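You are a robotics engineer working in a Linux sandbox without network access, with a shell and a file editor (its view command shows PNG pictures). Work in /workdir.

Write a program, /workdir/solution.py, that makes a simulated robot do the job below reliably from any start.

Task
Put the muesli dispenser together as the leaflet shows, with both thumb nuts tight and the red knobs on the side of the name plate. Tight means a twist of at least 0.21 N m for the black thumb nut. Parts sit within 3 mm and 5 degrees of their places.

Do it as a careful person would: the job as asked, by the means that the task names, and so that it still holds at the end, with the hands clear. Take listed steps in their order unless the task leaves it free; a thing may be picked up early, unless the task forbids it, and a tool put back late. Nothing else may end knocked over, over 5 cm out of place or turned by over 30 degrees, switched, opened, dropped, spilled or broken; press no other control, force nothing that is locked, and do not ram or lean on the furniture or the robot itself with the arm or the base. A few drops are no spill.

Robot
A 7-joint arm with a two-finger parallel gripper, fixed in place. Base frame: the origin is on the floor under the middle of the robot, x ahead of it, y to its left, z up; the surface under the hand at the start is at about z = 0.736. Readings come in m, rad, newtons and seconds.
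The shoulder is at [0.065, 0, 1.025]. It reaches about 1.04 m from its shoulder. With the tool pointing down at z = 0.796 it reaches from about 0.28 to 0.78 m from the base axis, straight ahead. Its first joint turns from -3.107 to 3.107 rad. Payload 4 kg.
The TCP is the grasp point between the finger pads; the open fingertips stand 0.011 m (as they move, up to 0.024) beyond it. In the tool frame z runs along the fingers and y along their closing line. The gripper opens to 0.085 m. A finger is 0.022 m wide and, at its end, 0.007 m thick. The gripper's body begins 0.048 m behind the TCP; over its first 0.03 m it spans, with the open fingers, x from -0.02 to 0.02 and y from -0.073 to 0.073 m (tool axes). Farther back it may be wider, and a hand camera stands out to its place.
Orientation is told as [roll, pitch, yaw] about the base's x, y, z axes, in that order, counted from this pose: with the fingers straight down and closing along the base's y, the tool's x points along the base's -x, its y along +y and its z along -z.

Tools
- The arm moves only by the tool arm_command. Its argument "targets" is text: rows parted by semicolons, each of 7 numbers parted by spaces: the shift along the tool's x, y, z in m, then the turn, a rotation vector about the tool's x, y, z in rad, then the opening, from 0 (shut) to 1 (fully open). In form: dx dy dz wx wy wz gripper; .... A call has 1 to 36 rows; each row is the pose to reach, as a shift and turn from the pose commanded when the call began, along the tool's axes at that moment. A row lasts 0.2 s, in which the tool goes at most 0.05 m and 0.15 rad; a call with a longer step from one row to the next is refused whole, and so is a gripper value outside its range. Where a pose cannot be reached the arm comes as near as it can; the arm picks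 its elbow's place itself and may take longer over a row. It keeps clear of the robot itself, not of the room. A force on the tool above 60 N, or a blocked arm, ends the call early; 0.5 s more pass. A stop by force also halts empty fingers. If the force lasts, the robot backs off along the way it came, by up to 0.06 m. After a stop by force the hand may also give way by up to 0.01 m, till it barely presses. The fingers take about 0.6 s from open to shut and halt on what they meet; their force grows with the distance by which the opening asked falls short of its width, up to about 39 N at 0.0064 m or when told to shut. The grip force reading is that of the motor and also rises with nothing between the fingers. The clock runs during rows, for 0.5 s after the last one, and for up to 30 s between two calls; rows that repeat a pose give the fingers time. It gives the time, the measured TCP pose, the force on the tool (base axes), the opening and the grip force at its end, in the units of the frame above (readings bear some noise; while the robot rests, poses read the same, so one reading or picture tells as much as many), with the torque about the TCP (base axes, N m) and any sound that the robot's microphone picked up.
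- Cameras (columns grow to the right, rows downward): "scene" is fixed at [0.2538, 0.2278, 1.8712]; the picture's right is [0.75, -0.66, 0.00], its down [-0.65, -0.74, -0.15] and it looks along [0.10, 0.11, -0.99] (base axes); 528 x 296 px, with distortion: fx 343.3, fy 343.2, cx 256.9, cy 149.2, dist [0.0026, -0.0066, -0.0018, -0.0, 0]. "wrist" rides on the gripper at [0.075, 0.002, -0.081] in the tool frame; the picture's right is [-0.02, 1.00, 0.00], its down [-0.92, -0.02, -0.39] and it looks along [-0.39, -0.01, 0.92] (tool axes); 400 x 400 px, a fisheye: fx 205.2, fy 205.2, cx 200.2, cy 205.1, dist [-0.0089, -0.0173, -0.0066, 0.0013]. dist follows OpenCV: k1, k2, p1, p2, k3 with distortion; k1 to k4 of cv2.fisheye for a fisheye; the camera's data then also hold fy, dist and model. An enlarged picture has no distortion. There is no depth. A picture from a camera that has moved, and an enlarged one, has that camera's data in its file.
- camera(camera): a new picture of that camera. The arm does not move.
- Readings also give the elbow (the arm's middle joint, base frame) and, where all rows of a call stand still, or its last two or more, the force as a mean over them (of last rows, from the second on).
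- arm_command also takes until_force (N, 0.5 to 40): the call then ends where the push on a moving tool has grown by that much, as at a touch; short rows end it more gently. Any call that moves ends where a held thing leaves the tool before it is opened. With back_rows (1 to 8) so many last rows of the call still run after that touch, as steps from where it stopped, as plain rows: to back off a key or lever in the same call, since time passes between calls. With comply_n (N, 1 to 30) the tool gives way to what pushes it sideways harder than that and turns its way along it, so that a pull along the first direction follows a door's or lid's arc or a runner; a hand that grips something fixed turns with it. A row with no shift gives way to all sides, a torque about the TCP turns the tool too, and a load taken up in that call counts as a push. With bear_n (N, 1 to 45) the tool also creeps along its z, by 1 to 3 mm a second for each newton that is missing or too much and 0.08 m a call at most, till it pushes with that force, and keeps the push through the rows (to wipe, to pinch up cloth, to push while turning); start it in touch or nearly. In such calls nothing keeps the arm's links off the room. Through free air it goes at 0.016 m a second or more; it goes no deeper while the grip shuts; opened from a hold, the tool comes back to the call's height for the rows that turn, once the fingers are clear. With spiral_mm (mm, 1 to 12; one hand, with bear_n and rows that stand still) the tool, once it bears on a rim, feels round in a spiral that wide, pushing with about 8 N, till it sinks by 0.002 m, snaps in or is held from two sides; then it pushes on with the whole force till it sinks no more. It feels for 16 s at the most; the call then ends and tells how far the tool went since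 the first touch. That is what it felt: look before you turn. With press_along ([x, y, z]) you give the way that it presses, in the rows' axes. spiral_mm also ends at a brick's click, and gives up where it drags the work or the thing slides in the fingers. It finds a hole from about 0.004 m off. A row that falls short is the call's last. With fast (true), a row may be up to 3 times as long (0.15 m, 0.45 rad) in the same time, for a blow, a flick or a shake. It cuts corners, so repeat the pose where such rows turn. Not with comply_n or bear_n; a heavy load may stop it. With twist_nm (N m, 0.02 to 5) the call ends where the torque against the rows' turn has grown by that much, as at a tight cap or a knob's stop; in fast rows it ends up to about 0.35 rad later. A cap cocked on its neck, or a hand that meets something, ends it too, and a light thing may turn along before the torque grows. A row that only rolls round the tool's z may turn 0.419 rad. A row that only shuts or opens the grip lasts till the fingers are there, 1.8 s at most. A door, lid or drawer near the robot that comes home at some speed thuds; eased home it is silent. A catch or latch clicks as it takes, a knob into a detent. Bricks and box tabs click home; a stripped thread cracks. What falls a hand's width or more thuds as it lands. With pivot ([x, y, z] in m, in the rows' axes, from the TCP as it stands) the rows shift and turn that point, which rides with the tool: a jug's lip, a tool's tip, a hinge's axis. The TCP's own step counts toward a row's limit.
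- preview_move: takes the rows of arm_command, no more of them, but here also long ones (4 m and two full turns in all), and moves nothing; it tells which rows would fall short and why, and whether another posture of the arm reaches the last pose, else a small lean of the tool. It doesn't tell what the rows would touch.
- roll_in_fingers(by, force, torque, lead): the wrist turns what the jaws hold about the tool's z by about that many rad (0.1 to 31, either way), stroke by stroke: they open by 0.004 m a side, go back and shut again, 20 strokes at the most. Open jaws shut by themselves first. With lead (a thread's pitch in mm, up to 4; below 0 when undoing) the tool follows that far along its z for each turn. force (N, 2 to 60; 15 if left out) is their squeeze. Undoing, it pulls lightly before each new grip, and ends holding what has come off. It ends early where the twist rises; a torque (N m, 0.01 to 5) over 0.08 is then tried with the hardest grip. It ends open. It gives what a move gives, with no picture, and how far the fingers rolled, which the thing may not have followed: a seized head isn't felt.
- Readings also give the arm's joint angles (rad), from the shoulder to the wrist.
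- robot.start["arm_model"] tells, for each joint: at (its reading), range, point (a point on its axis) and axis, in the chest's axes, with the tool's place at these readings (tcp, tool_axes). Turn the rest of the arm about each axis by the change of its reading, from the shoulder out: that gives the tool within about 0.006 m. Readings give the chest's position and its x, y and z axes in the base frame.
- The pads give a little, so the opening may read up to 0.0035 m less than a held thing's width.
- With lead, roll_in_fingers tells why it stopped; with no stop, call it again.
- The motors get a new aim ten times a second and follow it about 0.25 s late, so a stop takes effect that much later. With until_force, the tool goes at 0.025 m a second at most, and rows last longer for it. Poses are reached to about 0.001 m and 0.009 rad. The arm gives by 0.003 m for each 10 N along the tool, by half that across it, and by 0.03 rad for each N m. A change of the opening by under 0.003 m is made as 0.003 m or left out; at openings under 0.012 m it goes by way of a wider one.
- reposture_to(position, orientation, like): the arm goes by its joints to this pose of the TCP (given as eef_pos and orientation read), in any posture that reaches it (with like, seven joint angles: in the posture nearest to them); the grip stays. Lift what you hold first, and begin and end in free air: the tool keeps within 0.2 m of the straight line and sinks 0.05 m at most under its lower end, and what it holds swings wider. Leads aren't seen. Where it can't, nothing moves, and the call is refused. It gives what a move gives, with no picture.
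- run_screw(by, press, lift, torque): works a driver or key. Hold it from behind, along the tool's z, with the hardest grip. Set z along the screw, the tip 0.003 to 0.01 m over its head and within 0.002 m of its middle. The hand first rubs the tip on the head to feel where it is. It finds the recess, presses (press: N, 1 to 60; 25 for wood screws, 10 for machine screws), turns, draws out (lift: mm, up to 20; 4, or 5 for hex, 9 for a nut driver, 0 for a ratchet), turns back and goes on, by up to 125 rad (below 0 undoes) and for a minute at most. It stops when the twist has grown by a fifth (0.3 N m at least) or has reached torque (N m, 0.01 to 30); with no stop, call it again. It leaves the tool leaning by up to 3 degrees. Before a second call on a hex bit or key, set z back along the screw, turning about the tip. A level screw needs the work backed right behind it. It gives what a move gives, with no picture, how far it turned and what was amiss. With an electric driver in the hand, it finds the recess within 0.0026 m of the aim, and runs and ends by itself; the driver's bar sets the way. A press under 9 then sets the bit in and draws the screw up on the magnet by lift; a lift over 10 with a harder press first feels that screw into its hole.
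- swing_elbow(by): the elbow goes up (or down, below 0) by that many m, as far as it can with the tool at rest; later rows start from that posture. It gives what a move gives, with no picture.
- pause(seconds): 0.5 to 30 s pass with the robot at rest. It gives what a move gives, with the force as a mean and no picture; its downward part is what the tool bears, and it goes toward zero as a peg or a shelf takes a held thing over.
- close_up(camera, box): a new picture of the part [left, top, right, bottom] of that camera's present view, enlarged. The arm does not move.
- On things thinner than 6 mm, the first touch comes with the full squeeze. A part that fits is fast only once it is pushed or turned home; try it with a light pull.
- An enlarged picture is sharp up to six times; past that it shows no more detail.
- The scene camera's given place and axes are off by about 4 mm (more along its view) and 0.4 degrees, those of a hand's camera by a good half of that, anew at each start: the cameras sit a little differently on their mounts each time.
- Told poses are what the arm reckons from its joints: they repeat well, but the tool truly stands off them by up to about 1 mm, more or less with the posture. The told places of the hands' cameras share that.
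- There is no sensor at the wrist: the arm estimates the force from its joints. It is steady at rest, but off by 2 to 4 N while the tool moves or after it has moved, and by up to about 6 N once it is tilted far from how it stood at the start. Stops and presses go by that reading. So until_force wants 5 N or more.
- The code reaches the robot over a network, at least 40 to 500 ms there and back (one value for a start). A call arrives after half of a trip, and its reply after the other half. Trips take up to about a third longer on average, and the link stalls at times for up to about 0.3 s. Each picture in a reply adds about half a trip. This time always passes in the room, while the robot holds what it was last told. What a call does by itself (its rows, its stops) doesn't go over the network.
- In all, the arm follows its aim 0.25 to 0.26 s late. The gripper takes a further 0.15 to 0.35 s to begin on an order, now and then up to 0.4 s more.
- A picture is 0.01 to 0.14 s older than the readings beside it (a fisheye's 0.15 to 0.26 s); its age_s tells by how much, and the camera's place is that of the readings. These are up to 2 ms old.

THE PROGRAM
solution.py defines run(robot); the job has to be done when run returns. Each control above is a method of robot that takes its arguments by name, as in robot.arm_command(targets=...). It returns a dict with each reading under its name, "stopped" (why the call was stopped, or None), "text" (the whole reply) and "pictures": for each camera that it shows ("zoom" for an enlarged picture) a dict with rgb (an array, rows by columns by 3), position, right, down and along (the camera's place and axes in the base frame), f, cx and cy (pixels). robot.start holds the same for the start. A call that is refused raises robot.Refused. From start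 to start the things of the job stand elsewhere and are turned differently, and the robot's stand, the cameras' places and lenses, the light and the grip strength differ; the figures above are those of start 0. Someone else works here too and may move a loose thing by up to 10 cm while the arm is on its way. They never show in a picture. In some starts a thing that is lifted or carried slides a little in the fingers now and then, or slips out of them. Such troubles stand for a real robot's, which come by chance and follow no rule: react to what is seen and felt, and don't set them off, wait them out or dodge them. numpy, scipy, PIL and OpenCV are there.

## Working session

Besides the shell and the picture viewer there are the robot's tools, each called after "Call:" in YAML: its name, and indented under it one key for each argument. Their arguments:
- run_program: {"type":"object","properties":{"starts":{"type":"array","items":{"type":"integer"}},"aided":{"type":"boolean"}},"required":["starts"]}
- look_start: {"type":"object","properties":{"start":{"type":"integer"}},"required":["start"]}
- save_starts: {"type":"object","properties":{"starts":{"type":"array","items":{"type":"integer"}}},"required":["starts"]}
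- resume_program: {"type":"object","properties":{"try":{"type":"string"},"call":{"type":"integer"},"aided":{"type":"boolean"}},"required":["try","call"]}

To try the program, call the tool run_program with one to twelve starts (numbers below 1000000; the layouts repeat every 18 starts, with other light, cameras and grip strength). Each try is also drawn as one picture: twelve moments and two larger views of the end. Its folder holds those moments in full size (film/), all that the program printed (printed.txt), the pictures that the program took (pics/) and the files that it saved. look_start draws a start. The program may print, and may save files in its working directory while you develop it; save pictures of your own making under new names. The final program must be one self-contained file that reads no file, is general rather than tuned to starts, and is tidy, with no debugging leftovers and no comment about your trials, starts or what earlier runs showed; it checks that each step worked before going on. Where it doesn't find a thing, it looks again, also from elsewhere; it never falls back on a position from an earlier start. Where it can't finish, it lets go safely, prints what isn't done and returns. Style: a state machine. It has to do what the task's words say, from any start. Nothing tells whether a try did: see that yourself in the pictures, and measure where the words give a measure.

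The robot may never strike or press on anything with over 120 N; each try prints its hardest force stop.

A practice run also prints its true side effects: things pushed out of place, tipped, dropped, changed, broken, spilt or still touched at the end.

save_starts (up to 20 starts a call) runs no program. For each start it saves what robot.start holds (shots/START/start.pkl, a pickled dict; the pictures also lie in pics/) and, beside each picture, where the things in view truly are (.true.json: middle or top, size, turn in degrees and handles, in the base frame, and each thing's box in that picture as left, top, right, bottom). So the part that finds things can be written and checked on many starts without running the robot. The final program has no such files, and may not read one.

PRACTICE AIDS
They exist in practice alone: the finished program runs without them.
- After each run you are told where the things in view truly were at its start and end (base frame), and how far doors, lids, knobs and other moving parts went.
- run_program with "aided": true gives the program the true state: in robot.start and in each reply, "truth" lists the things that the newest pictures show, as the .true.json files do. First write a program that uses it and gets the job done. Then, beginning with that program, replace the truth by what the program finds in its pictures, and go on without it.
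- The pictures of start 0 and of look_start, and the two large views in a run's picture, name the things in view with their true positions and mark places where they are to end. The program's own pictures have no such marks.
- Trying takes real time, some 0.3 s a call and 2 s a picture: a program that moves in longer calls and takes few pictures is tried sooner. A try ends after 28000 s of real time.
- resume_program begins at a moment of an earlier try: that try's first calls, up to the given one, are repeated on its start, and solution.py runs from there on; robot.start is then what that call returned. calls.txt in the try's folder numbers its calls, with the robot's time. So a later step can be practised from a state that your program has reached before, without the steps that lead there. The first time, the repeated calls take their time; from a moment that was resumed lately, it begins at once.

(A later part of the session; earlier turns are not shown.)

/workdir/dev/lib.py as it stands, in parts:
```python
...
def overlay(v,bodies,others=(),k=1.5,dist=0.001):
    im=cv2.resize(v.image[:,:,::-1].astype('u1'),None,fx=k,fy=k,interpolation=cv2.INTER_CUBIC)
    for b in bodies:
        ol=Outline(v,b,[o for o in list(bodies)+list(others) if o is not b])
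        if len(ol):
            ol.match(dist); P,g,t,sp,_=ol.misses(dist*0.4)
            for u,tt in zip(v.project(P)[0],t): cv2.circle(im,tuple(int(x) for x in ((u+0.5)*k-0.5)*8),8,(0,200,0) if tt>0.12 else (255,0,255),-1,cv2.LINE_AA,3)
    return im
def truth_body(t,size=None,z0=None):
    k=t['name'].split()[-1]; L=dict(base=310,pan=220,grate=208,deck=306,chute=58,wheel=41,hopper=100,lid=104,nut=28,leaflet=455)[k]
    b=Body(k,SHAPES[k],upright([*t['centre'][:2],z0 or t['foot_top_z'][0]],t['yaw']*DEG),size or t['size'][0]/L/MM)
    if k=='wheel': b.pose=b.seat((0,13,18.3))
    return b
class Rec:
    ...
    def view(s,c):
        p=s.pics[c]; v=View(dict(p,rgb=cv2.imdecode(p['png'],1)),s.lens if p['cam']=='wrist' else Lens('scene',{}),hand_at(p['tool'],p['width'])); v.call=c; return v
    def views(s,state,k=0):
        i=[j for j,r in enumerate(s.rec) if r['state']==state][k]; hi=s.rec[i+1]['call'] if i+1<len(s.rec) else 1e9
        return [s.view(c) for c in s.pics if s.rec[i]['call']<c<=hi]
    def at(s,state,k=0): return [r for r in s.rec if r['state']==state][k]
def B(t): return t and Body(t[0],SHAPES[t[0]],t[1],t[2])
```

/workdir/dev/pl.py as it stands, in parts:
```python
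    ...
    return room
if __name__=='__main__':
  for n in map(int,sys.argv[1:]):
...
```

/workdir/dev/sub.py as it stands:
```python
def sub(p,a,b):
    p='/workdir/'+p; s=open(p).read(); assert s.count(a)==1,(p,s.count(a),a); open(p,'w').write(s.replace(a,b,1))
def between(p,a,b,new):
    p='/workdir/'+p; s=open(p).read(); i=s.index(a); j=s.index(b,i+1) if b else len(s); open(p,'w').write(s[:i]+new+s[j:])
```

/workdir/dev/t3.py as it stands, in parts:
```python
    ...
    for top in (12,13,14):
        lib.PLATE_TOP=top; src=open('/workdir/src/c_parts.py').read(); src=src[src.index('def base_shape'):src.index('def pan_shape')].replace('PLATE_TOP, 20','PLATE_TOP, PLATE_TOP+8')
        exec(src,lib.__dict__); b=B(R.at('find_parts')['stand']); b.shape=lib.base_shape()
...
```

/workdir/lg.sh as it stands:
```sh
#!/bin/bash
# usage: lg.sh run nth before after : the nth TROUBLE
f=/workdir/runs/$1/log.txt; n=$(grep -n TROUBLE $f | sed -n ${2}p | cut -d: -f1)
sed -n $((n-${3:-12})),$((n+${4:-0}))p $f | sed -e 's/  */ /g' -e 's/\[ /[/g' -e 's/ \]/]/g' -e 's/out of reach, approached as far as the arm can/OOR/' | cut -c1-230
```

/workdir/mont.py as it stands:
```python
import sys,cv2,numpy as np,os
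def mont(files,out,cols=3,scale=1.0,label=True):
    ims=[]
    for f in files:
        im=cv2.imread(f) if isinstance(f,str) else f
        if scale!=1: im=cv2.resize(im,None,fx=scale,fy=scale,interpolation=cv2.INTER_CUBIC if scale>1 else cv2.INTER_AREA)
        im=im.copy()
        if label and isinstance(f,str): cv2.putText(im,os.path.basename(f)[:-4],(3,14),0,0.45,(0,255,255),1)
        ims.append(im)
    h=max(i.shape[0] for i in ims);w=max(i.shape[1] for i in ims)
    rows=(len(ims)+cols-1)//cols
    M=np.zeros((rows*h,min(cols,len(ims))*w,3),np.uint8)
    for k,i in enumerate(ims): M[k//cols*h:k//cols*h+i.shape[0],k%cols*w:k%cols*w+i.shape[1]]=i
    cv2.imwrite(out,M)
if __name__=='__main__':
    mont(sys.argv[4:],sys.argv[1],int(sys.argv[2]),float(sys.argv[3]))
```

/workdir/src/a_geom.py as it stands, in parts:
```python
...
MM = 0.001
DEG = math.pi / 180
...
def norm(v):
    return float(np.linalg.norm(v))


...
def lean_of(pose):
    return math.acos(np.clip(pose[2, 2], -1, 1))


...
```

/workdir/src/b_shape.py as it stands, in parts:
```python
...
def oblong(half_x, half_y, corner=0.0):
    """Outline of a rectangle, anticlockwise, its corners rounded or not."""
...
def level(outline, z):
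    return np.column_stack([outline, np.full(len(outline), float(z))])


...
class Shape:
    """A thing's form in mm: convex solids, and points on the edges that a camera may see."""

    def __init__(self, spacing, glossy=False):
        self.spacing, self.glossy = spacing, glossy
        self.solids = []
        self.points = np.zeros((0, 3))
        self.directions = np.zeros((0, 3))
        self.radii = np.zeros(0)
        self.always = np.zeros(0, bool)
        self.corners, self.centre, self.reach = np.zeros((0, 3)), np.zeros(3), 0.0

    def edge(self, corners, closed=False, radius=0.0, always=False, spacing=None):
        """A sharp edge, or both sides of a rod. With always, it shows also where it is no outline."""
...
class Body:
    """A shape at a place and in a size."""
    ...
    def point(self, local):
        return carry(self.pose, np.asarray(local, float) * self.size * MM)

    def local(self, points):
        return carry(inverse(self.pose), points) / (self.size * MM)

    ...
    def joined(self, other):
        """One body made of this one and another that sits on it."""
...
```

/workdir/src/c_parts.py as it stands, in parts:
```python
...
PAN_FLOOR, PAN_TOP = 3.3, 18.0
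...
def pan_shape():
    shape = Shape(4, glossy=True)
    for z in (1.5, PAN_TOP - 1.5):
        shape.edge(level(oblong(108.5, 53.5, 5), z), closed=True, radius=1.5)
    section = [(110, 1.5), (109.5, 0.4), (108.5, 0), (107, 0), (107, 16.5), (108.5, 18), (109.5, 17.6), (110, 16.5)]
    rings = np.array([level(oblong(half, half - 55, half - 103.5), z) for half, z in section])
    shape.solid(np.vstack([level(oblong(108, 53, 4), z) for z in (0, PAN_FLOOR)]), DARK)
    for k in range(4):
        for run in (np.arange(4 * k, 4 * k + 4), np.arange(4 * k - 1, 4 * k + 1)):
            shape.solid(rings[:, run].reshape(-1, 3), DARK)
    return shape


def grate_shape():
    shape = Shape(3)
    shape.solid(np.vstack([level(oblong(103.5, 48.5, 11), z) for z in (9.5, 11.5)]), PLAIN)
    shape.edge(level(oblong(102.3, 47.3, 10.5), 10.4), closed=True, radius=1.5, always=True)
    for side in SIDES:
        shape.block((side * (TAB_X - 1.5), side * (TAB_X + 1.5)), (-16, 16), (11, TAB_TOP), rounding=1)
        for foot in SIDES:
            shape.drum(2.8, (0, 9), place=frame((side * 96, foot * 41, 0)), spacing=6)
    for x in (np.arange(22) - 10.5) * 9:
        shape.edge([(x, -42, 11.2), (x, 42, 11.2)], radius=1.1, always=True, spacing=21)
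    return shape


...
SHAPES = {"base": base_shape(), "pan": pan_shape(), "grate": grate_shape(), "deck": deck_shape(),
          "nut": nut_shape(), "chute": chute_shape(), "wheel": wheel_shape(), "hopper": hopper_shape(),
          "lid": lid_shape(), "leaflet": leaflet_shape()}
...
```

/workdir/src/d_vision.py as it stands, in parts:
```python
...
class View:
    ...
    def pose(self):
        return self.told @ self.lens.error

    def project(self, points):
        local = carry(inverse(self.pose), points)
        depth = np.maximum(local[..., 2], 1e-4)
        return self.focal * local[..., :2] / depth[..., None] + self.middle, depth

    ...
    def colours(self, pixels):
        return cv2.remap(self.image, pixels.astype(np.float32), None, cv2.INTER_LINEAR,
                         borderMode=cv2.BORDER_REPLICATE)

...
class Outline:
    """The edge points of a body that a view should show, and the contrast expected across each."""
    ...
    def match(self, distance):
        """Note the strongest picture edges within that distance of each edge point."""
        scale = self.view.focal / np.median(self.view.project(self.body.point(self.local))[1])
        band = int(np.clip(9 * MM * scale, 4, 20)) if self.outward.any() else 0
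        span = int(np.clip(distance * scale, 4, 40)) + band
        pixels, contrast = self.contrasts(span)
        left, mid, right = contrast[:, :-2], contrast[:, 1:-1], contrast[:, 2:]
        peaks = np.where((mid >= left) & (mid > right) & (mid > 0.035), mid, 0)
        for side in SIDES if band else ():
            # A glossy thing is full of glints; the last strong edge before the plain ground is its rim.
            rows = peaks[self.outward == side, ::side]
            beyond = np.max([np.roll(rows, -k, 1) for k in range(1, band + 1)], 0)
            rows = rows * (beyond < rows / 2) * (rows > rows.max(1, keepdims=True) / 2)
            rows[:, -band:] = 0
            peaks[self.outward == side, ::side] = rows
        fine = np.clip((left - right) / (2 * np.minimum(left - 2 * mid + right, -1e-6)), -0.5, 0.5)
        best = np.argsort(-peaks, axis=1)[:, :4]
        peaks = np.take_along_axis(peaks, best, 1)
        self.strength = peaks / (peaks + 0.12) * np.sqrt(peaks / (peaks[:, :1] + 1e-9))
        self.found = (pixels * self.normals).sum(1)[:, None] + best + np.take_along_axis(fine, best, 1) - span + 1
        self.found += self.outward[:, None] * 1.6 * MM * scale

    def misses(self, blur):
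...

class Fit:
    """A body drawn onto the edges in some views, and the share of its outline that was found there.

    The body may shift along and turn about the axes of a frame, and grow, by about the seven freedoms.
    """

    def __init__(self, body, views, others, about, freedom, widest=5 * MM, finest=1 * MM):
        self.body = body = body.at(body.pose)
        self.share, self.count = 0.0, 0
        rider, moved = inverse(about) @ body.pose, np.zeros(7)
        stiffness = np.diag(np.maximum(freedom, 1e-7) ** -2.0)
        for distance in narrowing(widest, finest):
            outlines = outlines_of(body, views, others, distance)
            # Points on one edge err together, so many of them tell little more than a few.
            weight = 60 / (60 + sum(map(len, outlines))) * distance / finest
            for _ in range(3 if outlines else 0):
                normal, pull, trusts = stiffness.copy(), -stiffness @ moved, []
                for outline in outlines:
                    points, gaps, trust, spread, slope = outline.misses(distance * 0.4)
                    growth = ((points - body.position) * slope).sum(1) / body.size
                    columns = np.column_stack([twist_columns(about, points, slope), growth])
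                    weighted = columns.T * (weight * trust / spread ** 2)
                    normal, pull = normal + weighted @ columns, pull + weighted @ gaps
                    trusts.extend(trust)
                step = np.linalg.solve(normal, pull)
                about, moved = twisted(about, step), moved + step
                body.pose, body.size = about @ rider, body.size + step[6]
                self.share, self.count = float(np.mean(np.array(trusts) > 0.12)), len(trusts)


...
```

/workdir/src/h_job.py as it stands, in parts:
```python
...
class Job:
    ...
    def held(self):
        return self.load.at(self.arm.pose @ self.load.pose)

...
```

View /workdir/tmp/a.png

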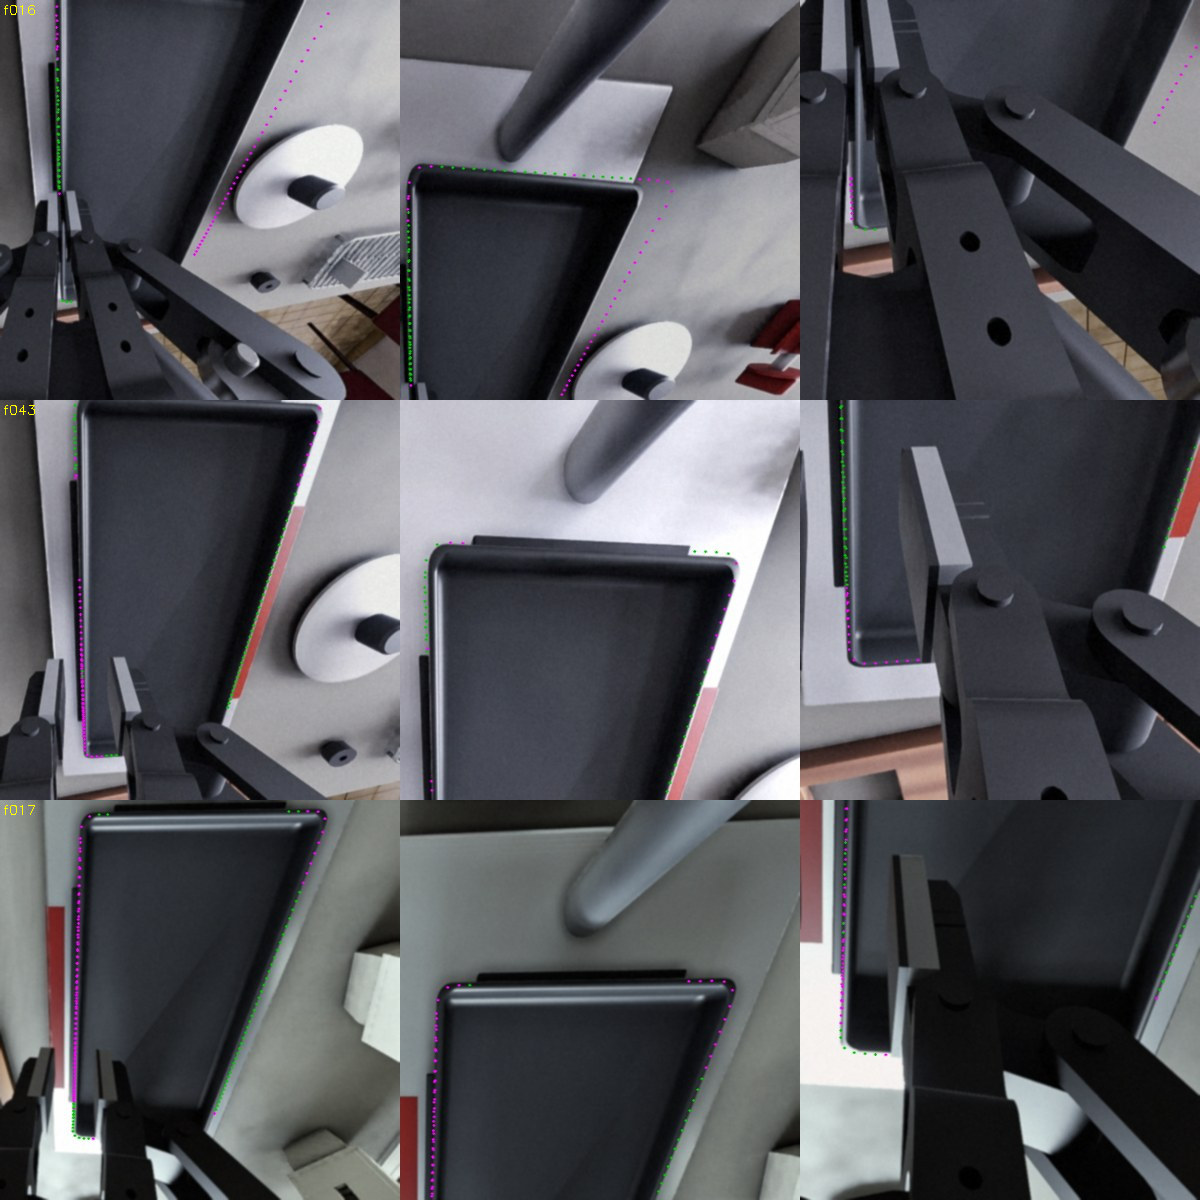

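```bash
cd /workdir/dev && cat > t5.py <<'EOF'
from lib import *
rows=[]
for n in range(108,116):
    R=Rec(f'015_start{n}'); st=R.at('grasp',0); pan=[B(t) for t in st['loose'] if t[0]=='pan'][0]
    t=R.d['truth']['pan'][0][1]; tb=truth_body(t,pan.size,st['table'])
    print(n,'size',round(pan.size,4),round(t['size'][0]/.22,4),t['size'],t['foot_top_z'],round(st['table'],4),(pan.position-tb.position)*1e3)
    vs=R.views('approach',0); strips=[]
    for v in (vs[0],vs[4] if len(vs)>4 else vs[-1]):
        ol=Outline(v,tb,[]); P=tb.point(ol.local); px,d=v.project(P); o=np.argsort(np.arctan2(ol.local[:,1],ol.local[:,0]))
        s=np.linspace(-8,8,97)*MM
        ac=px[:,None]+(ol.normals*ol.lighter[:,None])[:,None]*(s[None,:,None]*(v.focal/d)[:,None,None])
        im=v.colours(ac[o]).transpose(1,0,2); im=cv2.resize(im,(600,97),interpolation=cv2.INTER_NEAREST)[:,:,::-1].astype('u1').copy()
        im[48,::6]=(0,0,255); strips.append(im)
    rows.append(np.hstack(strips))
cv2.imwrite('/workdir/tmp/a.png',np.vstack(rows))
EOF
python3 t5.py
```

```text
108 size 0.9976 0.9955 [0.219, 0.11, 0.018] [0.736, 0.754] 0.7368 [0.452 0.261 0.279]
109 size 0.9807 0.9818 [0.216, 0.108, 0.018] [0.747, 0.764] 0.747 [ 0.697 -0.227  0.624]
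110 size 0.9566 0.9636 [0.212, 0.106, 0.017] [0.742, 0.76] 0.7417 [-1.048  0.083  0.044]
111 size 0.9476 0.95 [0.209, 0.104, 0.017] [0.749, 0.766] 0.7482 [-0.621 -0.312  0.428]
112 size 0.9468 0.9455 [0.208, 0.104, 0.017] [0.746, 0.763] 0.7449 [ 1.374 -1.259  0.525]
113 size 0.948 0.95 [0.209, 0.104, 0.017] [0.739, 0.756] 0.7387 [-1.825 -0.838  0.482]
114 size 0.945 0.95 [0.209, 0.104, 0.017] [0.748, 0.765] 0.7475 [ 1.231 -0.258  0.302]
115 size 0.9244 0.9227 [0.203, 0.102, 0.017] [0.733, 0.75] 0.7324 [-1.145  0.716  0.987]
```

View /workdir/tmp/a.png

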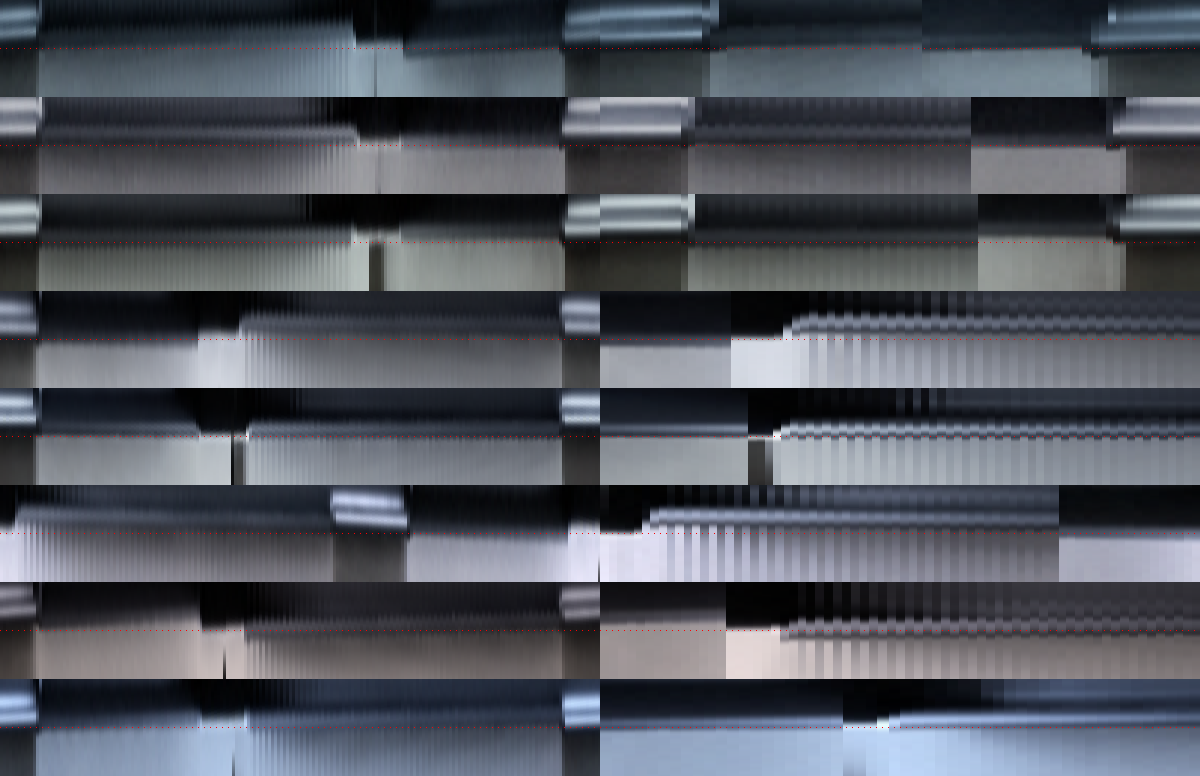

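```bash
cd /workdir && ./lg.sh 015_start108 1 9 3; echo; ./lg.sh 015_start111 1 13 2 | grep -v 'base'; echo; ./lg.sh 015_start115 1 40 | grep -v 'base\| c[0-9]' | tail -12; echo;  ./lg.sh 015_start115 2 3;  echo; ./lg.sh 015_start115 3 40 | grep -v 'base\| c[0-9]' | tail -14; ./lg.sh 015_start115 5 9
```

```text
 fit90 nut 0.99/184 moved [0.5 -3. -0.3] [-2.7 -0. 0.] true [0.3 0.6 2.4] tilt 8/0.3 yaw 4.9 
 fit91 base 0.99/186 moved [-0.2 0.2 0.1] [0. 0. 0.] true [-1. 1.1 1.1] tilt 0/0.0 yaw -0.0 
 OFF [0.7 0.2 12.3] [0.2 -0.2 -0.1] 
 c312 t655 arm_ [532.9 351.3 921.7] F [-1. -1. -1.] Tz 0.05 w25.7 g34 q3567 [0.4 0.3 1. -1.6] 
 fit92 nut 0.98/184 moved [0.5 -3. -0.3] [-2.9 -0. 0.] true [0.1 0.3 2.4] tilt 8/0.4 yaw 4.9 
 fit93 base 0.95/193 moved [0.2 -0.1 0.1] [0. 0. 0.] true [-0.8 0.9 1.1] tilt 0/0.0 yaw -0.0 
 OFF [-0.4 -0.1 12.3] [-0.4 -0. -0.1] 
== start_thread [right nut] call 314 cpu 55
 c315 t657 arm_ 6 [533. 351.5 917.2] F [0. -2. 0.] Tz 0.06 w0.0 g26 q3567 [0.4 0.3 1. -1.6] STOP in row 5: the held thing left the tool; the commande EXTRA {'heard': 'thud'}
!! TROUBLE start_thread right nut the part left the fingers
== recover [right nut] call 315 cpu 55
## NEWPLACE nut [700. 383. 749.] yaw -163.0 tilt 90 call 316
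 c316 t659 arm_ [532.9 351.4 917.1] F [0. -2. 0.] Tz 0.06 w44.3 g0 q3567 [0.4 0.3 1. -1.6] 

 c53 t98 arm_ [332.6 372.7 782.4] F [1. 1. -1.] Tz 0.09 w2.9 g17 q3567 [-0.3 0.3 0.7 0.7] 
== lift [pan] call 53 cpu 22
 c54 t100 arm_ [332.9 372.8 842.3] F [1. 0. -1.] Tz -0.29 w2.9 g16 q3567 [-0.3 0.3 0.8 0.8] 
 fit4 pan 0.83/202 moved [-1.5 1.1 0.7] [-0. -0. -0.1] true [0.1 0.7 1.8] tilt 1/0.3 yaw -0.5 
== bring [pan] call 57 cpu 23
## NEWPLACE pan [635. 243. 810.] yaw -85.0 tilt 2 call 58
 c58 t108 arm_ [685.4 246.4 837.] F [-0. 0. -1.] Tz -0.13 w2.9 g17 q3567 [-0.2 0.2 1.3 1.2] 
== align [pan] call 58 cpu 23
 fit5 pan 0.67/229 moved [-2. -0.3 -0.7] [0.5 -0.5 0.2] true [-0.7 0.6 0.9] tilt 2/0.8 yaw 0.1 
 fit6 pan 0.71/169 moved [-2.1 -0.3 -0.7] [0.5 -0.6 0.3] true [-0.8 0.7 1.] tilt 2/1.0 yaw 0.2 slid
 OFF [-1. -1.2 41.4] [0.4 -0.7 0.6] 
 c62 t112 arm_ [686.9 244.7 816.2] F [-1. -1. -0.] Tz 0.17 w0.0 g17 q3567 [-0.2 0.2 1.3 1.2] STOP in row 6: the held thing left the tool; the commande 
!! TROUBLE align pan stopped in row 6: the held thing left the tool; the commanded pose is now the measured one
== recover [pan] call 62 cpu 24
## NEWPLACE pan [637. 243. 771.] yaw -85.0 tilt 0 call 63

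 fit39 grate 0.73/686 moved [-0.1 -1.2 -0.6] [-1.7 0.5 0.5] true [2.9 -0.2 -0.1] tilt 0/1.3 yaw -0.7 slid
 OFF [-0.2 -3.5 16.3] [-1.1 -0.4 -0.3] 
 fit41 grate 0.77/683 moved [0. 0.3 0.3] [0.3 0.2 0.1] true [2. -0.2 0.7] tilt 1/1.7 yaw -1.1 
 OFF [0. 2.6 18.6] [1.7 -0.2 -0.7] 
 fit43 grate 0.76/685 moved [-0.1 -1. -0.1] [-1.2 0.3 0.2] true [3. -0.5 0.4] tilt 1/1.6 yaw -1.1 
 OFF [-0.2 -2.4 17.8] [-1.4 0.6 0.5] 
 fit45 grate 0.78/693 moved [0.1 1.6 0.5] [1.3 0.1 -0.1] true [1.2 0.6 1.1] tilt 1/2.4 yaw -1.0 
 OFF [0.7 2.7 18.] [2.3 -0.4 -0.6] 
 fit47 grate 0.75/687 moved [-0.1 -0.8 -0.] [-0.8 0.2 0.2] true [2.6 0.2 0.5] tilt 1/1.7 yaw -0.3 
 fit48 grate 0.75/688 moved [-0.2 0. -0.3] [-0.7 0.4 0.2] true [1.8 0.3 0.3] tilt 1/1.6 yaw -0.2 slid
 OFF [-0.4 -2.2 16.9] [-1.7 0. 0.3] 
!! TROUBLE align grate the part does not line up

== set_down [grate] call 140 cpu 40
 c141 t206 arm_ [304.4 -512.7 967.9] F [1. 0. -2.] Tz -0.05 w2.9 g34 q3567 [0.4 -0.9 1.4 -1.] 
 c142 t209 arm_ [265.6 -542.3 804.6] F [-1. -0. -0.] Tz -0.15 w0.0 g31 q3567 [0.4 -1.1 1.2 -0.8] STOP in row 12: the held thing left the tool; the command EXTRA {'heard': 'thud'}
!! TROUBLE set_down grate stopped in row 12: the held thing left the tool; the commanded pose is now the measured one

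 fit59 grate 0.69/701 moved [-0. 1.5 -1.4] [-1.2 0.5 0.6] true [0.1 0.6 -1.7] tilt 0/1.5 yaw 0.4 slid
 OFF [-0.2 -0.9 17.3] [-1.3 0. -0.] 
 fit61 grate 0.76/696 moved [-0. 1.7 0.1] [0.9 -0.4 -0.5] true [-0.4 -0.3 0.3] tilt 1/2.1 yaw -0.6 
 OFF [-0.2 2. 18.4] [2.1 -0.3 -0.4] 
 fit63 grate 0.74/685 moved [-0. -0.8 -0.5] [-1.3 -0.2 -0.1] true [2.1 -0.4 -1.] tilt 1/2.0 yaw 0.3 
 fit64 grate 0.74/689 moved [0.1 -0.1 -0.6] [-1. -0.2 -0.3] true [1.5 -0.1 -1.1] tilt 1/1.7 yaw 0.1 slid
 OFF [0.3 -2.9 17.2] [-2. 0.2 0.8] 
 fit66 grate 0.73/695 moved [0.1 1.8 0.3] [1.1 -0.4 -0.4] true [0.4 0.5 0.7] tilt 1/2.3 yaw -0.7 
 fit67 grate 0.73/700 moved [0. 4. -0.6] [1.4 0.2 0.2] true [-1.8 0.9 -0.2] tilt 1/2.5 yaw -0.0 slid
 OFF [-0.5 2.1 17.9] [2.3 -0.3 -0.5] 
 fit69 grate 0.75/693 moved [-0. 0.2 -0.4] [-0.6 -0.3 -0.4] true [1.6 -0.6 -0.7] tilt 1/1.5 yaw -0.4 
 fit70 grate 0.72/708 moved [0.1 2.4 -1.3] [-0.4 0.2 0.4] true [-0.4 -0.1 -1.7] tilt 1/1.5 yaw 0.3 slid
 OFF [-0. -1.4 17.3] [-1.5 0.2 -0.3] 
!! TROUBLE align grate the part does not line up
== insert [grate] call 336 cpu 77
 c337 t453 arm_ 8 [501.6 -159.2 795.9] F [1. -0. 7.] Tz -0.08 w2.9 g34 q3567 [0. 0.1 1.8 0.1] 
 c338 t454 arm_ 8 [502. -159.3 794.5] F [2. -1. 14.] Tz -0.01 w2.9 g34 q3567 [0. 0.1 1.8 0.1] 
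 fit151 grate 0.64/728 moved [0. -0.8 -0.7] [-0.2 -0.1 0.] true [4.9 -0.4 -0.6] tilt 4/1.4 yaw 0.4 
 fit152 grate 0.64/732 moved [0.2 -1.3 -0.7] [-0.6 -0.3 -0.2] true [5.4 -0.4 -0.7] tilt 4/1.7 yaw 0.1 slid
 fit153 base 0.63/313 moved [-0.3 0.3 0.6] [-0. -0. 0.3] true [0.3 0.3 0.7] tilt 0/0.0 yaw 0.6 
 OFF [0.3 6.3 3.] [3.7 0.3 -0.3] SLID
== retry [grate] call 341 cpu 78
 c342 t457 arm_ [501. -158.9 802.6] F [2. -0. 2.] Tz -0.09 w2.9 g33 q3567 [0. 0.1 1.8 0.1] 
!! TROUBLE retry grate the arm fell short
```

```bash
cd /workdir && grep -h 'fit.* nut' runs/015_start108/log.txt | sed -e 's/  */ /g' | sed -n 1,24p; python3 mont.py tmp/a.png 1 1.0 runs/015_start108/f085.jpg runs/015_start108/f092.jpg
```

```text
 fit65 nut 0.92/248 moved [-0.7 0.1 -0. ] [ 0. 0. -2.2] true [ 0.5 -0.3 0.5] tilt 0/0.0 yaw -4.2 
 fit66 nut 0.98/248 moved [ 0. 0. -0.] [ 0. -0. 0.] true [ 0.4 -0.2 0.5] tilt 0/0.0 yaw -4.2 
 fit67 nut 0.91/498 moved [ 0.1 0.1 -0. ] [0. 0. 0.8] true [ 0.3 -0.2 0.5] tilt 0/0.0 yaw -3.4 
 fit68 nut 0.97/248 moved [ 0.1 0.2 -0. ] [ 0. -0. -0.] true [ 0.1 -0. 0.5] tilt 0/0.0 yaw -3.4 
 fit69 nut 1.00/146 moved [ 0. 1.3 -0.8] [ 1.5 -0.1 -0. ] true [-0.8 -0.3 -0.4] tilt 0/1.4 yaw -3.6 
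 fit70 nut 1.00/146 moved [ 0.1 1.4 -1. ] [ 1.6 -0. -0. ] true [-0.9 -1.1 -0.4] tilt 2/0.3 yaw -2.9 
 fit72 nut 1.00/142 moved [ 0. 1.4 -0.8] [ 1.7 -0. 0. ] true [-0.6 -0.9 0.4] tilt 1/0.3 yaw -3.5 
 fit74 nut 1.00/130 moved [ 0.1 0.4 -0.8] [ 0.7 0.1 -0. ] true [-0.3 -0.9 0.2] tilt 2/0.8 yaw -0.5 
 fit76 nut 1.00/138 moved [ 0.1 0.6 -1. ] [ 0.4 0.1 -0. ] true [-1.1 -1.5 -0.6] tilt 2/0.7 yaw -0.1 
 fit79 nut 0.67/246 moved [-1.3 -0.3 -1.5] [-0.5 0.9 -0.1] true [-1.2 0.2 0.8] tilt 0/1.0 yaw -0.5 
 fit80 nut 0.69/248 moved [ 0.1 -0.1 -0. ] [ 0. -0. -0.] true [-0.4 -0. 1.9] tilt 0/0.0 yaw -1.7 
 fit81 nut 0.99/246 moved [-0.2 0.9 -0. ] [-0. -0. -0.1] true [-1.4 0.7 0.6] tilt 0/0.0 yaw -0.0 
 fit82 nut 1.00/246 moved [ 0. -0. -0.] [-0. -0. 0.] true [-1.4 0.7 0.6] tilt 0/0.0 yaw -0.0 
 fit83 nut 0.98/472 moved [ 0. 0. -0.] [-0. -0. 0.1] true [-1.5 0.7 0.6] tilt 0/0.0 yaw 0.1 
 fit84 nut 1.00/226 moved [ 0. 0. -0.] [-0. -0. 0.] true [-1.5 0.7 0.5] tilt 0/0.0 yaw 0.1 
 fit85 nut 0.96/177 moved [ 0.5 -1.5 0.1] [-2.1 0.1 -0.1] true [-1.1 0.2 0.6] tilt 1/2.0 yaw 4.0 
 fit86 nut 1.00/184 moved [ 0.5 -3. -0.3] [-2.9 0. -0. ] true [0.7 0.7 1.6] tilt 7/0.9 yaw 4.9 
 fit88 nut 0.98/184 moved [ 0.5 -3. -0.3] [-2.8 -0. 0. ] true [ 0.2 -0. 2.3] tilt 8/0.3 yaw 4.9 
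 fit90 nut 0.99/184 moved [ 0.5 -3. -0.3] [-2.7 -0. 0. ] true [0.3 0.6 2.4] tilt 8/0.3 yaw 4.9 
 fit92 nut 0.98/184 moved [ 0.5 -3. -0.3] [-2.9 -0. 0. ] true [0.1 0.3 2.4] tilt 8/0.4 yaw 4.9 
 fit94 nut 0.35/214 moved [-0.1 -0.8 -0. ] [-0. 0. 1.3] true [-1.3 4.6 -4.5] tilt 90/0.0 yaw 5.0 
 fit95 nut 0.52/214 moved [-0.1 -0.1 -0. ] [-0. 0. 0.] true [-1.4 4.6 -4.5] tilt 90/0.0 yaw 5.0 
 fit96 nut 0.35/462 moved [ 0.1 -0.1 -0. ] [-0. 0. -0.4] true [-1.3 4.4 -4.5] tilt 90/0.0 yaw 4.5 
 fit97 nut 0.54/250 moved [-0. -0.2 -0. ] [-0. -0. 0.] true [-1.5 4.3 -4.5] tilt 90/0.0 yaw 4.5 
```

View /workdir/tmp/a.png

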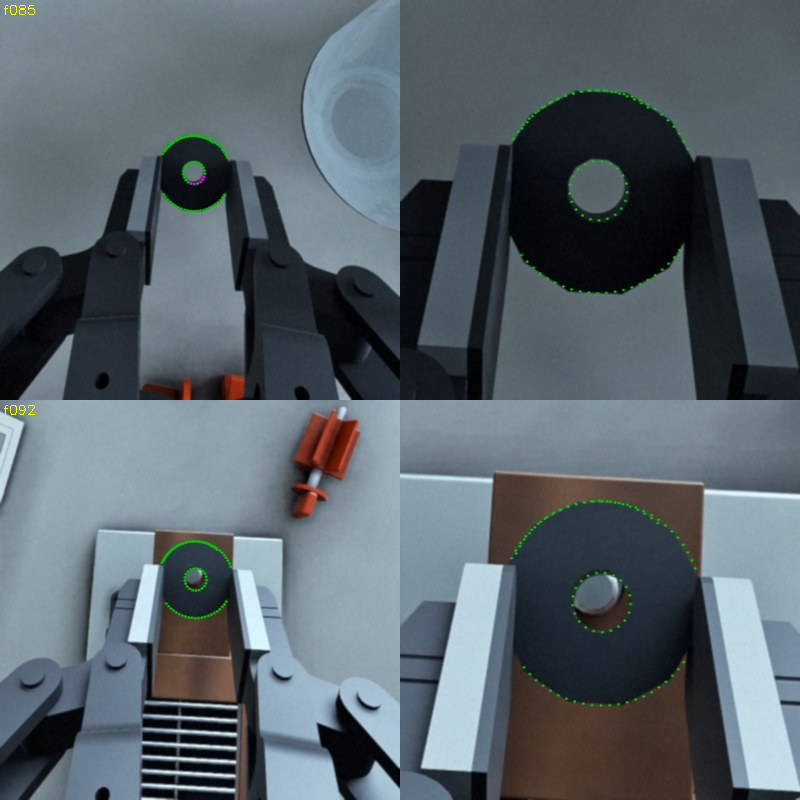

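```bash
cd /workdir && python3 mont.py tmp/a.png 1 1.0 runs/015_start115/f043.jpg runs/015_start115/f045.jpg; grep -h 'grip grate' runs/015_*/log.txt | head -8
```

```text
  grip grate cost 0.87 w 3.0 polar [  2. 495. 774.  25. -43.  30.] 
  grip grate cost 0.79 w 2.9 polar [ -45.  471.  780.  -34.   29. -131.] 
  grip grate cost 0.79 w 2.9 polar [ -50.  506.  780.  -37.   26. -125.] 
  grip grate cost 0.79 w 2.8 polar [-75. 665. 783.  41. -18.  66.] 
  grip grate cost 0.70 w 2.8 polar [-42. 480. 777. -29.  27.  47.] 
  grip grate cost 0.79 w 2.8 polar [-19. 658. 785.  40. -20.  64.] 
  grip grate cost 0.70 w 2.8 polar [ -69.  578.  771.   38.  -14. -110.] 
  grip grate cost 0.70 w 2.8 polar [ -69.  579.  771.   38.  -13. -109.] 
```

View /workdir/tmp/a.png

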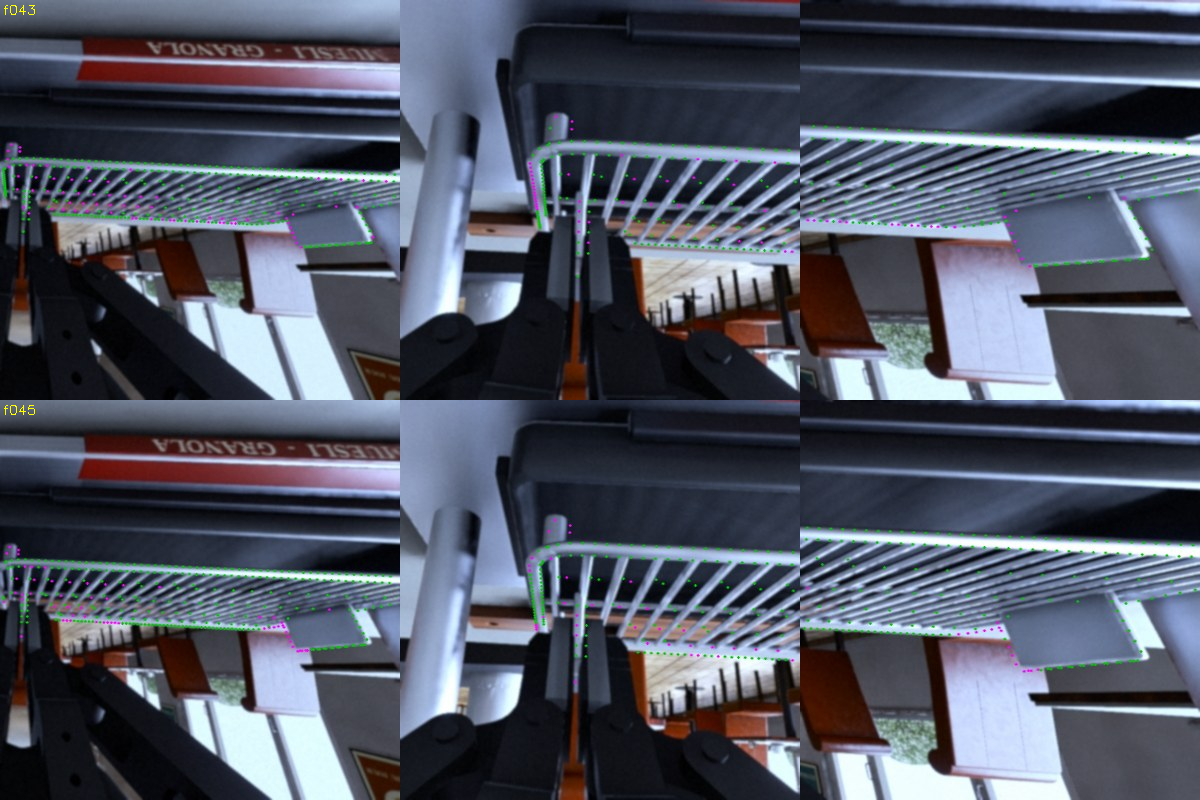

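```bash
cd /workdir/dev && cat > e2.py <<'EOF'
from sub import *
sub('src/b_shape.py','''    """A thing's form in mm: convex solids, and points on the edges that a camera may see."""

    def __init__(self, spacing, glossy=False):
        self.spacing, self.glossy = spacing, glossy
''','''    """A thing's form in mm: convex solids, and points on the edges that a camera may see, to within the blur."""

    def __init__(self, spacing, blur=0.75, glossy=False):
        self.spacing, self.blur, self.glossy = spacing, blur, glossy
''')
sub('src/c_parts.py','''    shape = Shape(4, glossy=True)
    for z in (1.5, PAN_TOP - 1.5):
        shape.edge(level(oblong(108.5, 53.5, 5), z), closed=True, radius=1.5)
    section = [(110, 1.5), (109.5, 0.4), (108.5, 0), (107, 0), (107, 16.5), (108.5, 18), (109.5, 17.6), (110, 16.5)]
''','''    """The very rim mirrors the ground, so the pan is drawn a little smaller than it is."""
    shape = Shape(7, blur=2.0, glossy=True)
    for z, k in itertools.product((1.5, PAN_TOP - 1.5), (4, 12)):
        rim = np.roll(level(oblong(107.7, 52.7, 4.2), z), k, 0)
        shape.edge(rim[:8], radius=1.5, spacing=3)
        shape.edge(rim[7:9], radius=1.5)
    section = [(109.2, 1.5), (108.7, 0.4), (107.7, 0), (107, 0), (107, 17.6), (107.7, 18), (108.7, 17.6), (109.2, 16.5)]
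''')
sub('src/c_parts.py','''def grate_shape():
    shape = Shape(3)''','''def grate_shape():
    shape = Shape(3, blur=1.2)''')
sub('src/d_vision.py','''        self.found += self.outward[:, None] * 1.6 * MM * scale
''','')
sub('src/d_vision.py','''    def __init__(self, body, views, others, about, freedom, widest=5 * MM, finest=1 * MM):
        self.body = body = body.at(body.pose)
''','''    def __init__(self, body, views, others, about, freedom, widest=4 * MM, finest=0.0):
        self.body = body = body.at(body.pose)
        finest = max(finest, body.shape.blur * MM)
''')
sub('src/d_vision.py','weight = 60 / (60 + sum(map(len, outlines))) * distance / finest','weight = TELLING / (TELLING + sum(map(len, outlines))) * (distance / finest) ** POWER')
sub('src/d_vision.py','class Fit:','TELLING, POWER = 60, 1\n\n\nclass Fit:')
EOF
python3 e2.py; cat > ih.py <<'EOF'
from lib import *
import lib
def stand_of(r):
    s=B(r['stand'])
    for n,p in r['built'].items():
        if n!='base': s=s.joined(Body(n.split()[-1],SHAPES[n.split()[-1]],s.pose@p,s.size))
    return s
def cases(names,kinds):
    out=[]
    for nm in names:
        R=Rec(nm)
        for i,r in enumerate(R.rec[:-1]):
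            if r['load'] and r['load'][0] in kinds and r['state'] in('lift','align','set_down'):
                cs=[c for c in R.pics if r['call']<c<=R.rec[i+1]['call']]; groups=[]
                for c in cs:
                    if groups and groups[-1][-1]==c-1: groups[-1].append(c)
                    else: groups.append([c])
                for g in groups[:3]:
                    p=R.pics[g[-1]]; held=B(r['load']).at(p['tool']@r['gripped'])
                    ts=[t for t in p['truth'] if t['name'].split()[-1]==held.kind and norm(held.centre-t['centre'])<0.03]
                    if ts: out.append((nm[-3:]+' c%d'%g[0],[R.view(c) for c in g],held,p['tool']@r['pinch'],[stand_of(r)]+[B(b) for b in r['loose']],ts[-1]))
    return out
if __name__=='__main__':
  for kind in sys.argv[1:]:
    C=cases([f'015_start{n}' for n in range(108,116)],[kind]); print(kind,len(C))
    def rep(tag,bs,sh=0):
        e=np.array([(b.centre-c[5]['centre'])@c[3][:3,:3]*1e3 for b,c in zip(bs,C)]); tl=np.array([lean_of(b.pose)/DEG-c[5]['tilt'] for b,c in zip(bs,C)])
        print('%-26s rms'%tag,np.sqrt((e**2).mean(0)).round(1),'max',np.abs(e).max(0).round(1),'tilt %.1f %.1f'%(np.sqrt((tl**2).mean()),np.abs(tl).max()),'share',np.percentile(sh,[0,25,50]).round(2),flush=True)
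    rep('gripped',[c[2] for c in C])
    for T,P,roll,w in ((60,1,0.7,4),(12,2,0.7,4),(4,2,0.7,4),(12,2,2,8),(4,2,2,8)):
        lib.TELLING,lib.POWER=T,P
        fs=[Fit(c[2],c[1],c[4],c[3],(1.5*MM,.3*MM,.7*MM,roll*DEG,3*DEG,.2*DEG,0),w*MM) for c in C]; rep(str((T,P,roll,w)),[f.body for f in fs],[f.share for f in fs])
EOF
(python3 ih.py pan deck > /tmp/a.txt 2>&1 &) ; python3 ih.py grate nut; sleep 5; cat /tmp/a.txt
```

```text
grate 46
gripped                    rms [1.5 0.5 2.3] max [3.4 1.3 6. ] tilt 0.7 3.3 share [0. 0. 0.]
(60, 1, 0.7, 4)            rms [1.6 0.6 2.1] max [3.5 1.4 6.6] tilt 1.0 2.8 share [0.6  0.78 0.83]
(12, 2, 0.7, 4)            rms [1.6 0.5 2.2] max [3.5 1.3 6.5] tilt 0.9 2.6 share [0.58 0.75 0.82]
(4, 2, 0.7, 4)             rms [1.6 0.5 2.2] max [3.6 1.2 6.1] tilt 0.8 2.4 share [0.57 0.73 0.81]
(12, 2, 2, 8)              rms [1.5 0.6 1.8] max [3.2 1.3 3.8] tilt 1.0 2.8 share [0.67 0.79 0.83]
(4, 2, 2, 8)               rms [1.5 0.6 1.8] max [3.5 1.2 3.6] tilt 1.0 2.7 share [0.65 0.79 0.82]
nut 44
gripped                    rms [0.7 0.4 1.5] max [1.5 1.  3.9] tilt 1.4 5.0 share [0. 0. 0.]
(60, 1, 0.7, 4)            rms [1.3 0.5 1.7] max [2.4 1.1 3. ] tilt 2.4 7.7 share [0.8  0.98 0.99]
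(12, 2, 0.7, 4)            rms [1.1 0.5 1.5] max [2.  1.1 3.1] tilt 2.0 6.9 share [0.79 0.95 0.99]
(4, 2, 0.7, 4)             rms [1.  0.4 1.4] max [1.9 1.  3.4] tilt 1.6 5.8 share [0.72 0.88 0.99]
(12, 2, 2, 8)              rms [1.1 0.5 1.5] max [2.  1.1 3.1] tilt 2.0 6.9 share [0.79 0.94 0.99]
(4, 2, 2, 8)               rms [1.  0.4 1.4] max [1.9 1.  3.4] tilt 1.6 5.8 share [0.72 0.88 0.99]
pan 51
gripped                    rms [3.3 0.6 4.1] max [19.4  1.5 12.6] tilt 3.4 21.2 share [0. 0. 0.]
(60, 1, 0.7, 4)            rms [3.3 0.6 3.5] max [19.   1.5 12.9] tilt 3.3 21.2 share [0.04 0.65 0.76]
(12, 2, 0.7, 4)            rms [3.2 0.6 3.8] max [18.8  1.5 12.9] tilt 3.4 21.2 share [0.05 0.61 0.73]
(4, 2, 0.7, 4)             rms [3.2 0.6 4. ] max [19.1  1.5 12.7] tilt 3.4 21.3 share [0.05 0.52 0.68]
(12, 2, 2, 8)              rms [3.2 0.5 2.7] max [19.   1.6 13.1] tilt 3.1 20.9 share [0.05 0.69 0.78]
(4, 2, 2, 8)               rms [3.2 0.6 3.3] max [19.1  1.5 12.7] tilt 3.3 21.3 share [0.06 0.65 0.76]
deck 20
gripped                    rms [0.7 0.5 1. ] max [1.3 1.  1.7] tilt 0.3 0.5 share [0. 0. 0.]
(60, 1, 0.7, 4)            rms [0.7 0.5 1. ] max [1.3 1.  1.7] tilt 0.3 0.7 share [0.79 0.85 0.91]
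(12, 2, 0.7, 4)            rms [0.7 0.5 1. ] max [1.3 1.  1.7] tilt 0.3 0.7 share [0.79 0.85 0.91]
(4, 2, 0.7, 4)             rms [0.7 0.5 1. ] max [1.3 1.  1.6] tilt 0.3 0.6 share [0.76 0.85 0.9 ]
(12, 2, 2, 8)              rms [0.7 0.5 1. ] max [1.3 1.  1.7] tilt 0.3 0.7 share [0.78 0.85 0.91]
(4, 2, 2, 8)               rms [0.7 0.5 1. ] max [1.3 1.  1.6] tilt 0.3 0.6 share [0.77 0.85 0.9 ]
```

```bash
cd /workdir/dev && cat > t6.py <<'EOF'
from ih import *
def gam(im): return (255*(im/255.)**0.5).astype('u1')
R=Rec('015_start108'); vs=R.views('approach',-2); ims=[gam(cv2.resize(vs[-1].image[:,:,::-1],None,fx=1.25,fy=1.25))]
C=cases(['015_start113','015_start110','015_start114'],['nut'])
for c in (C[0],C[len(C)//2]):
    print(c[0],c[5]['tilt'],(c[2].centre-c[5]['centre'])*1e3); ims.append(gam(overlay(c[1][-1],[c[2]],c[4],k=1.25)))
cv2.imwrite('/workdir/tmp/a.png',np.hstack(ims))
print(R.d['truth']['nut'][0][1])
EOF
python3 t6.py
```

```text
113 c231 0 [-1.231  0.449  0.168]
110 c381 0 [ 0.102  1.157 -1.311]
{'name': 'black thumb nut', 'centre': [0.155, 0.764, 0.744], 'size': [0.028, 0.028, 0.016], 'yaw': 10.0, 'tilt': 0, 'foot_top_z': [0.736, 0.752]}
```

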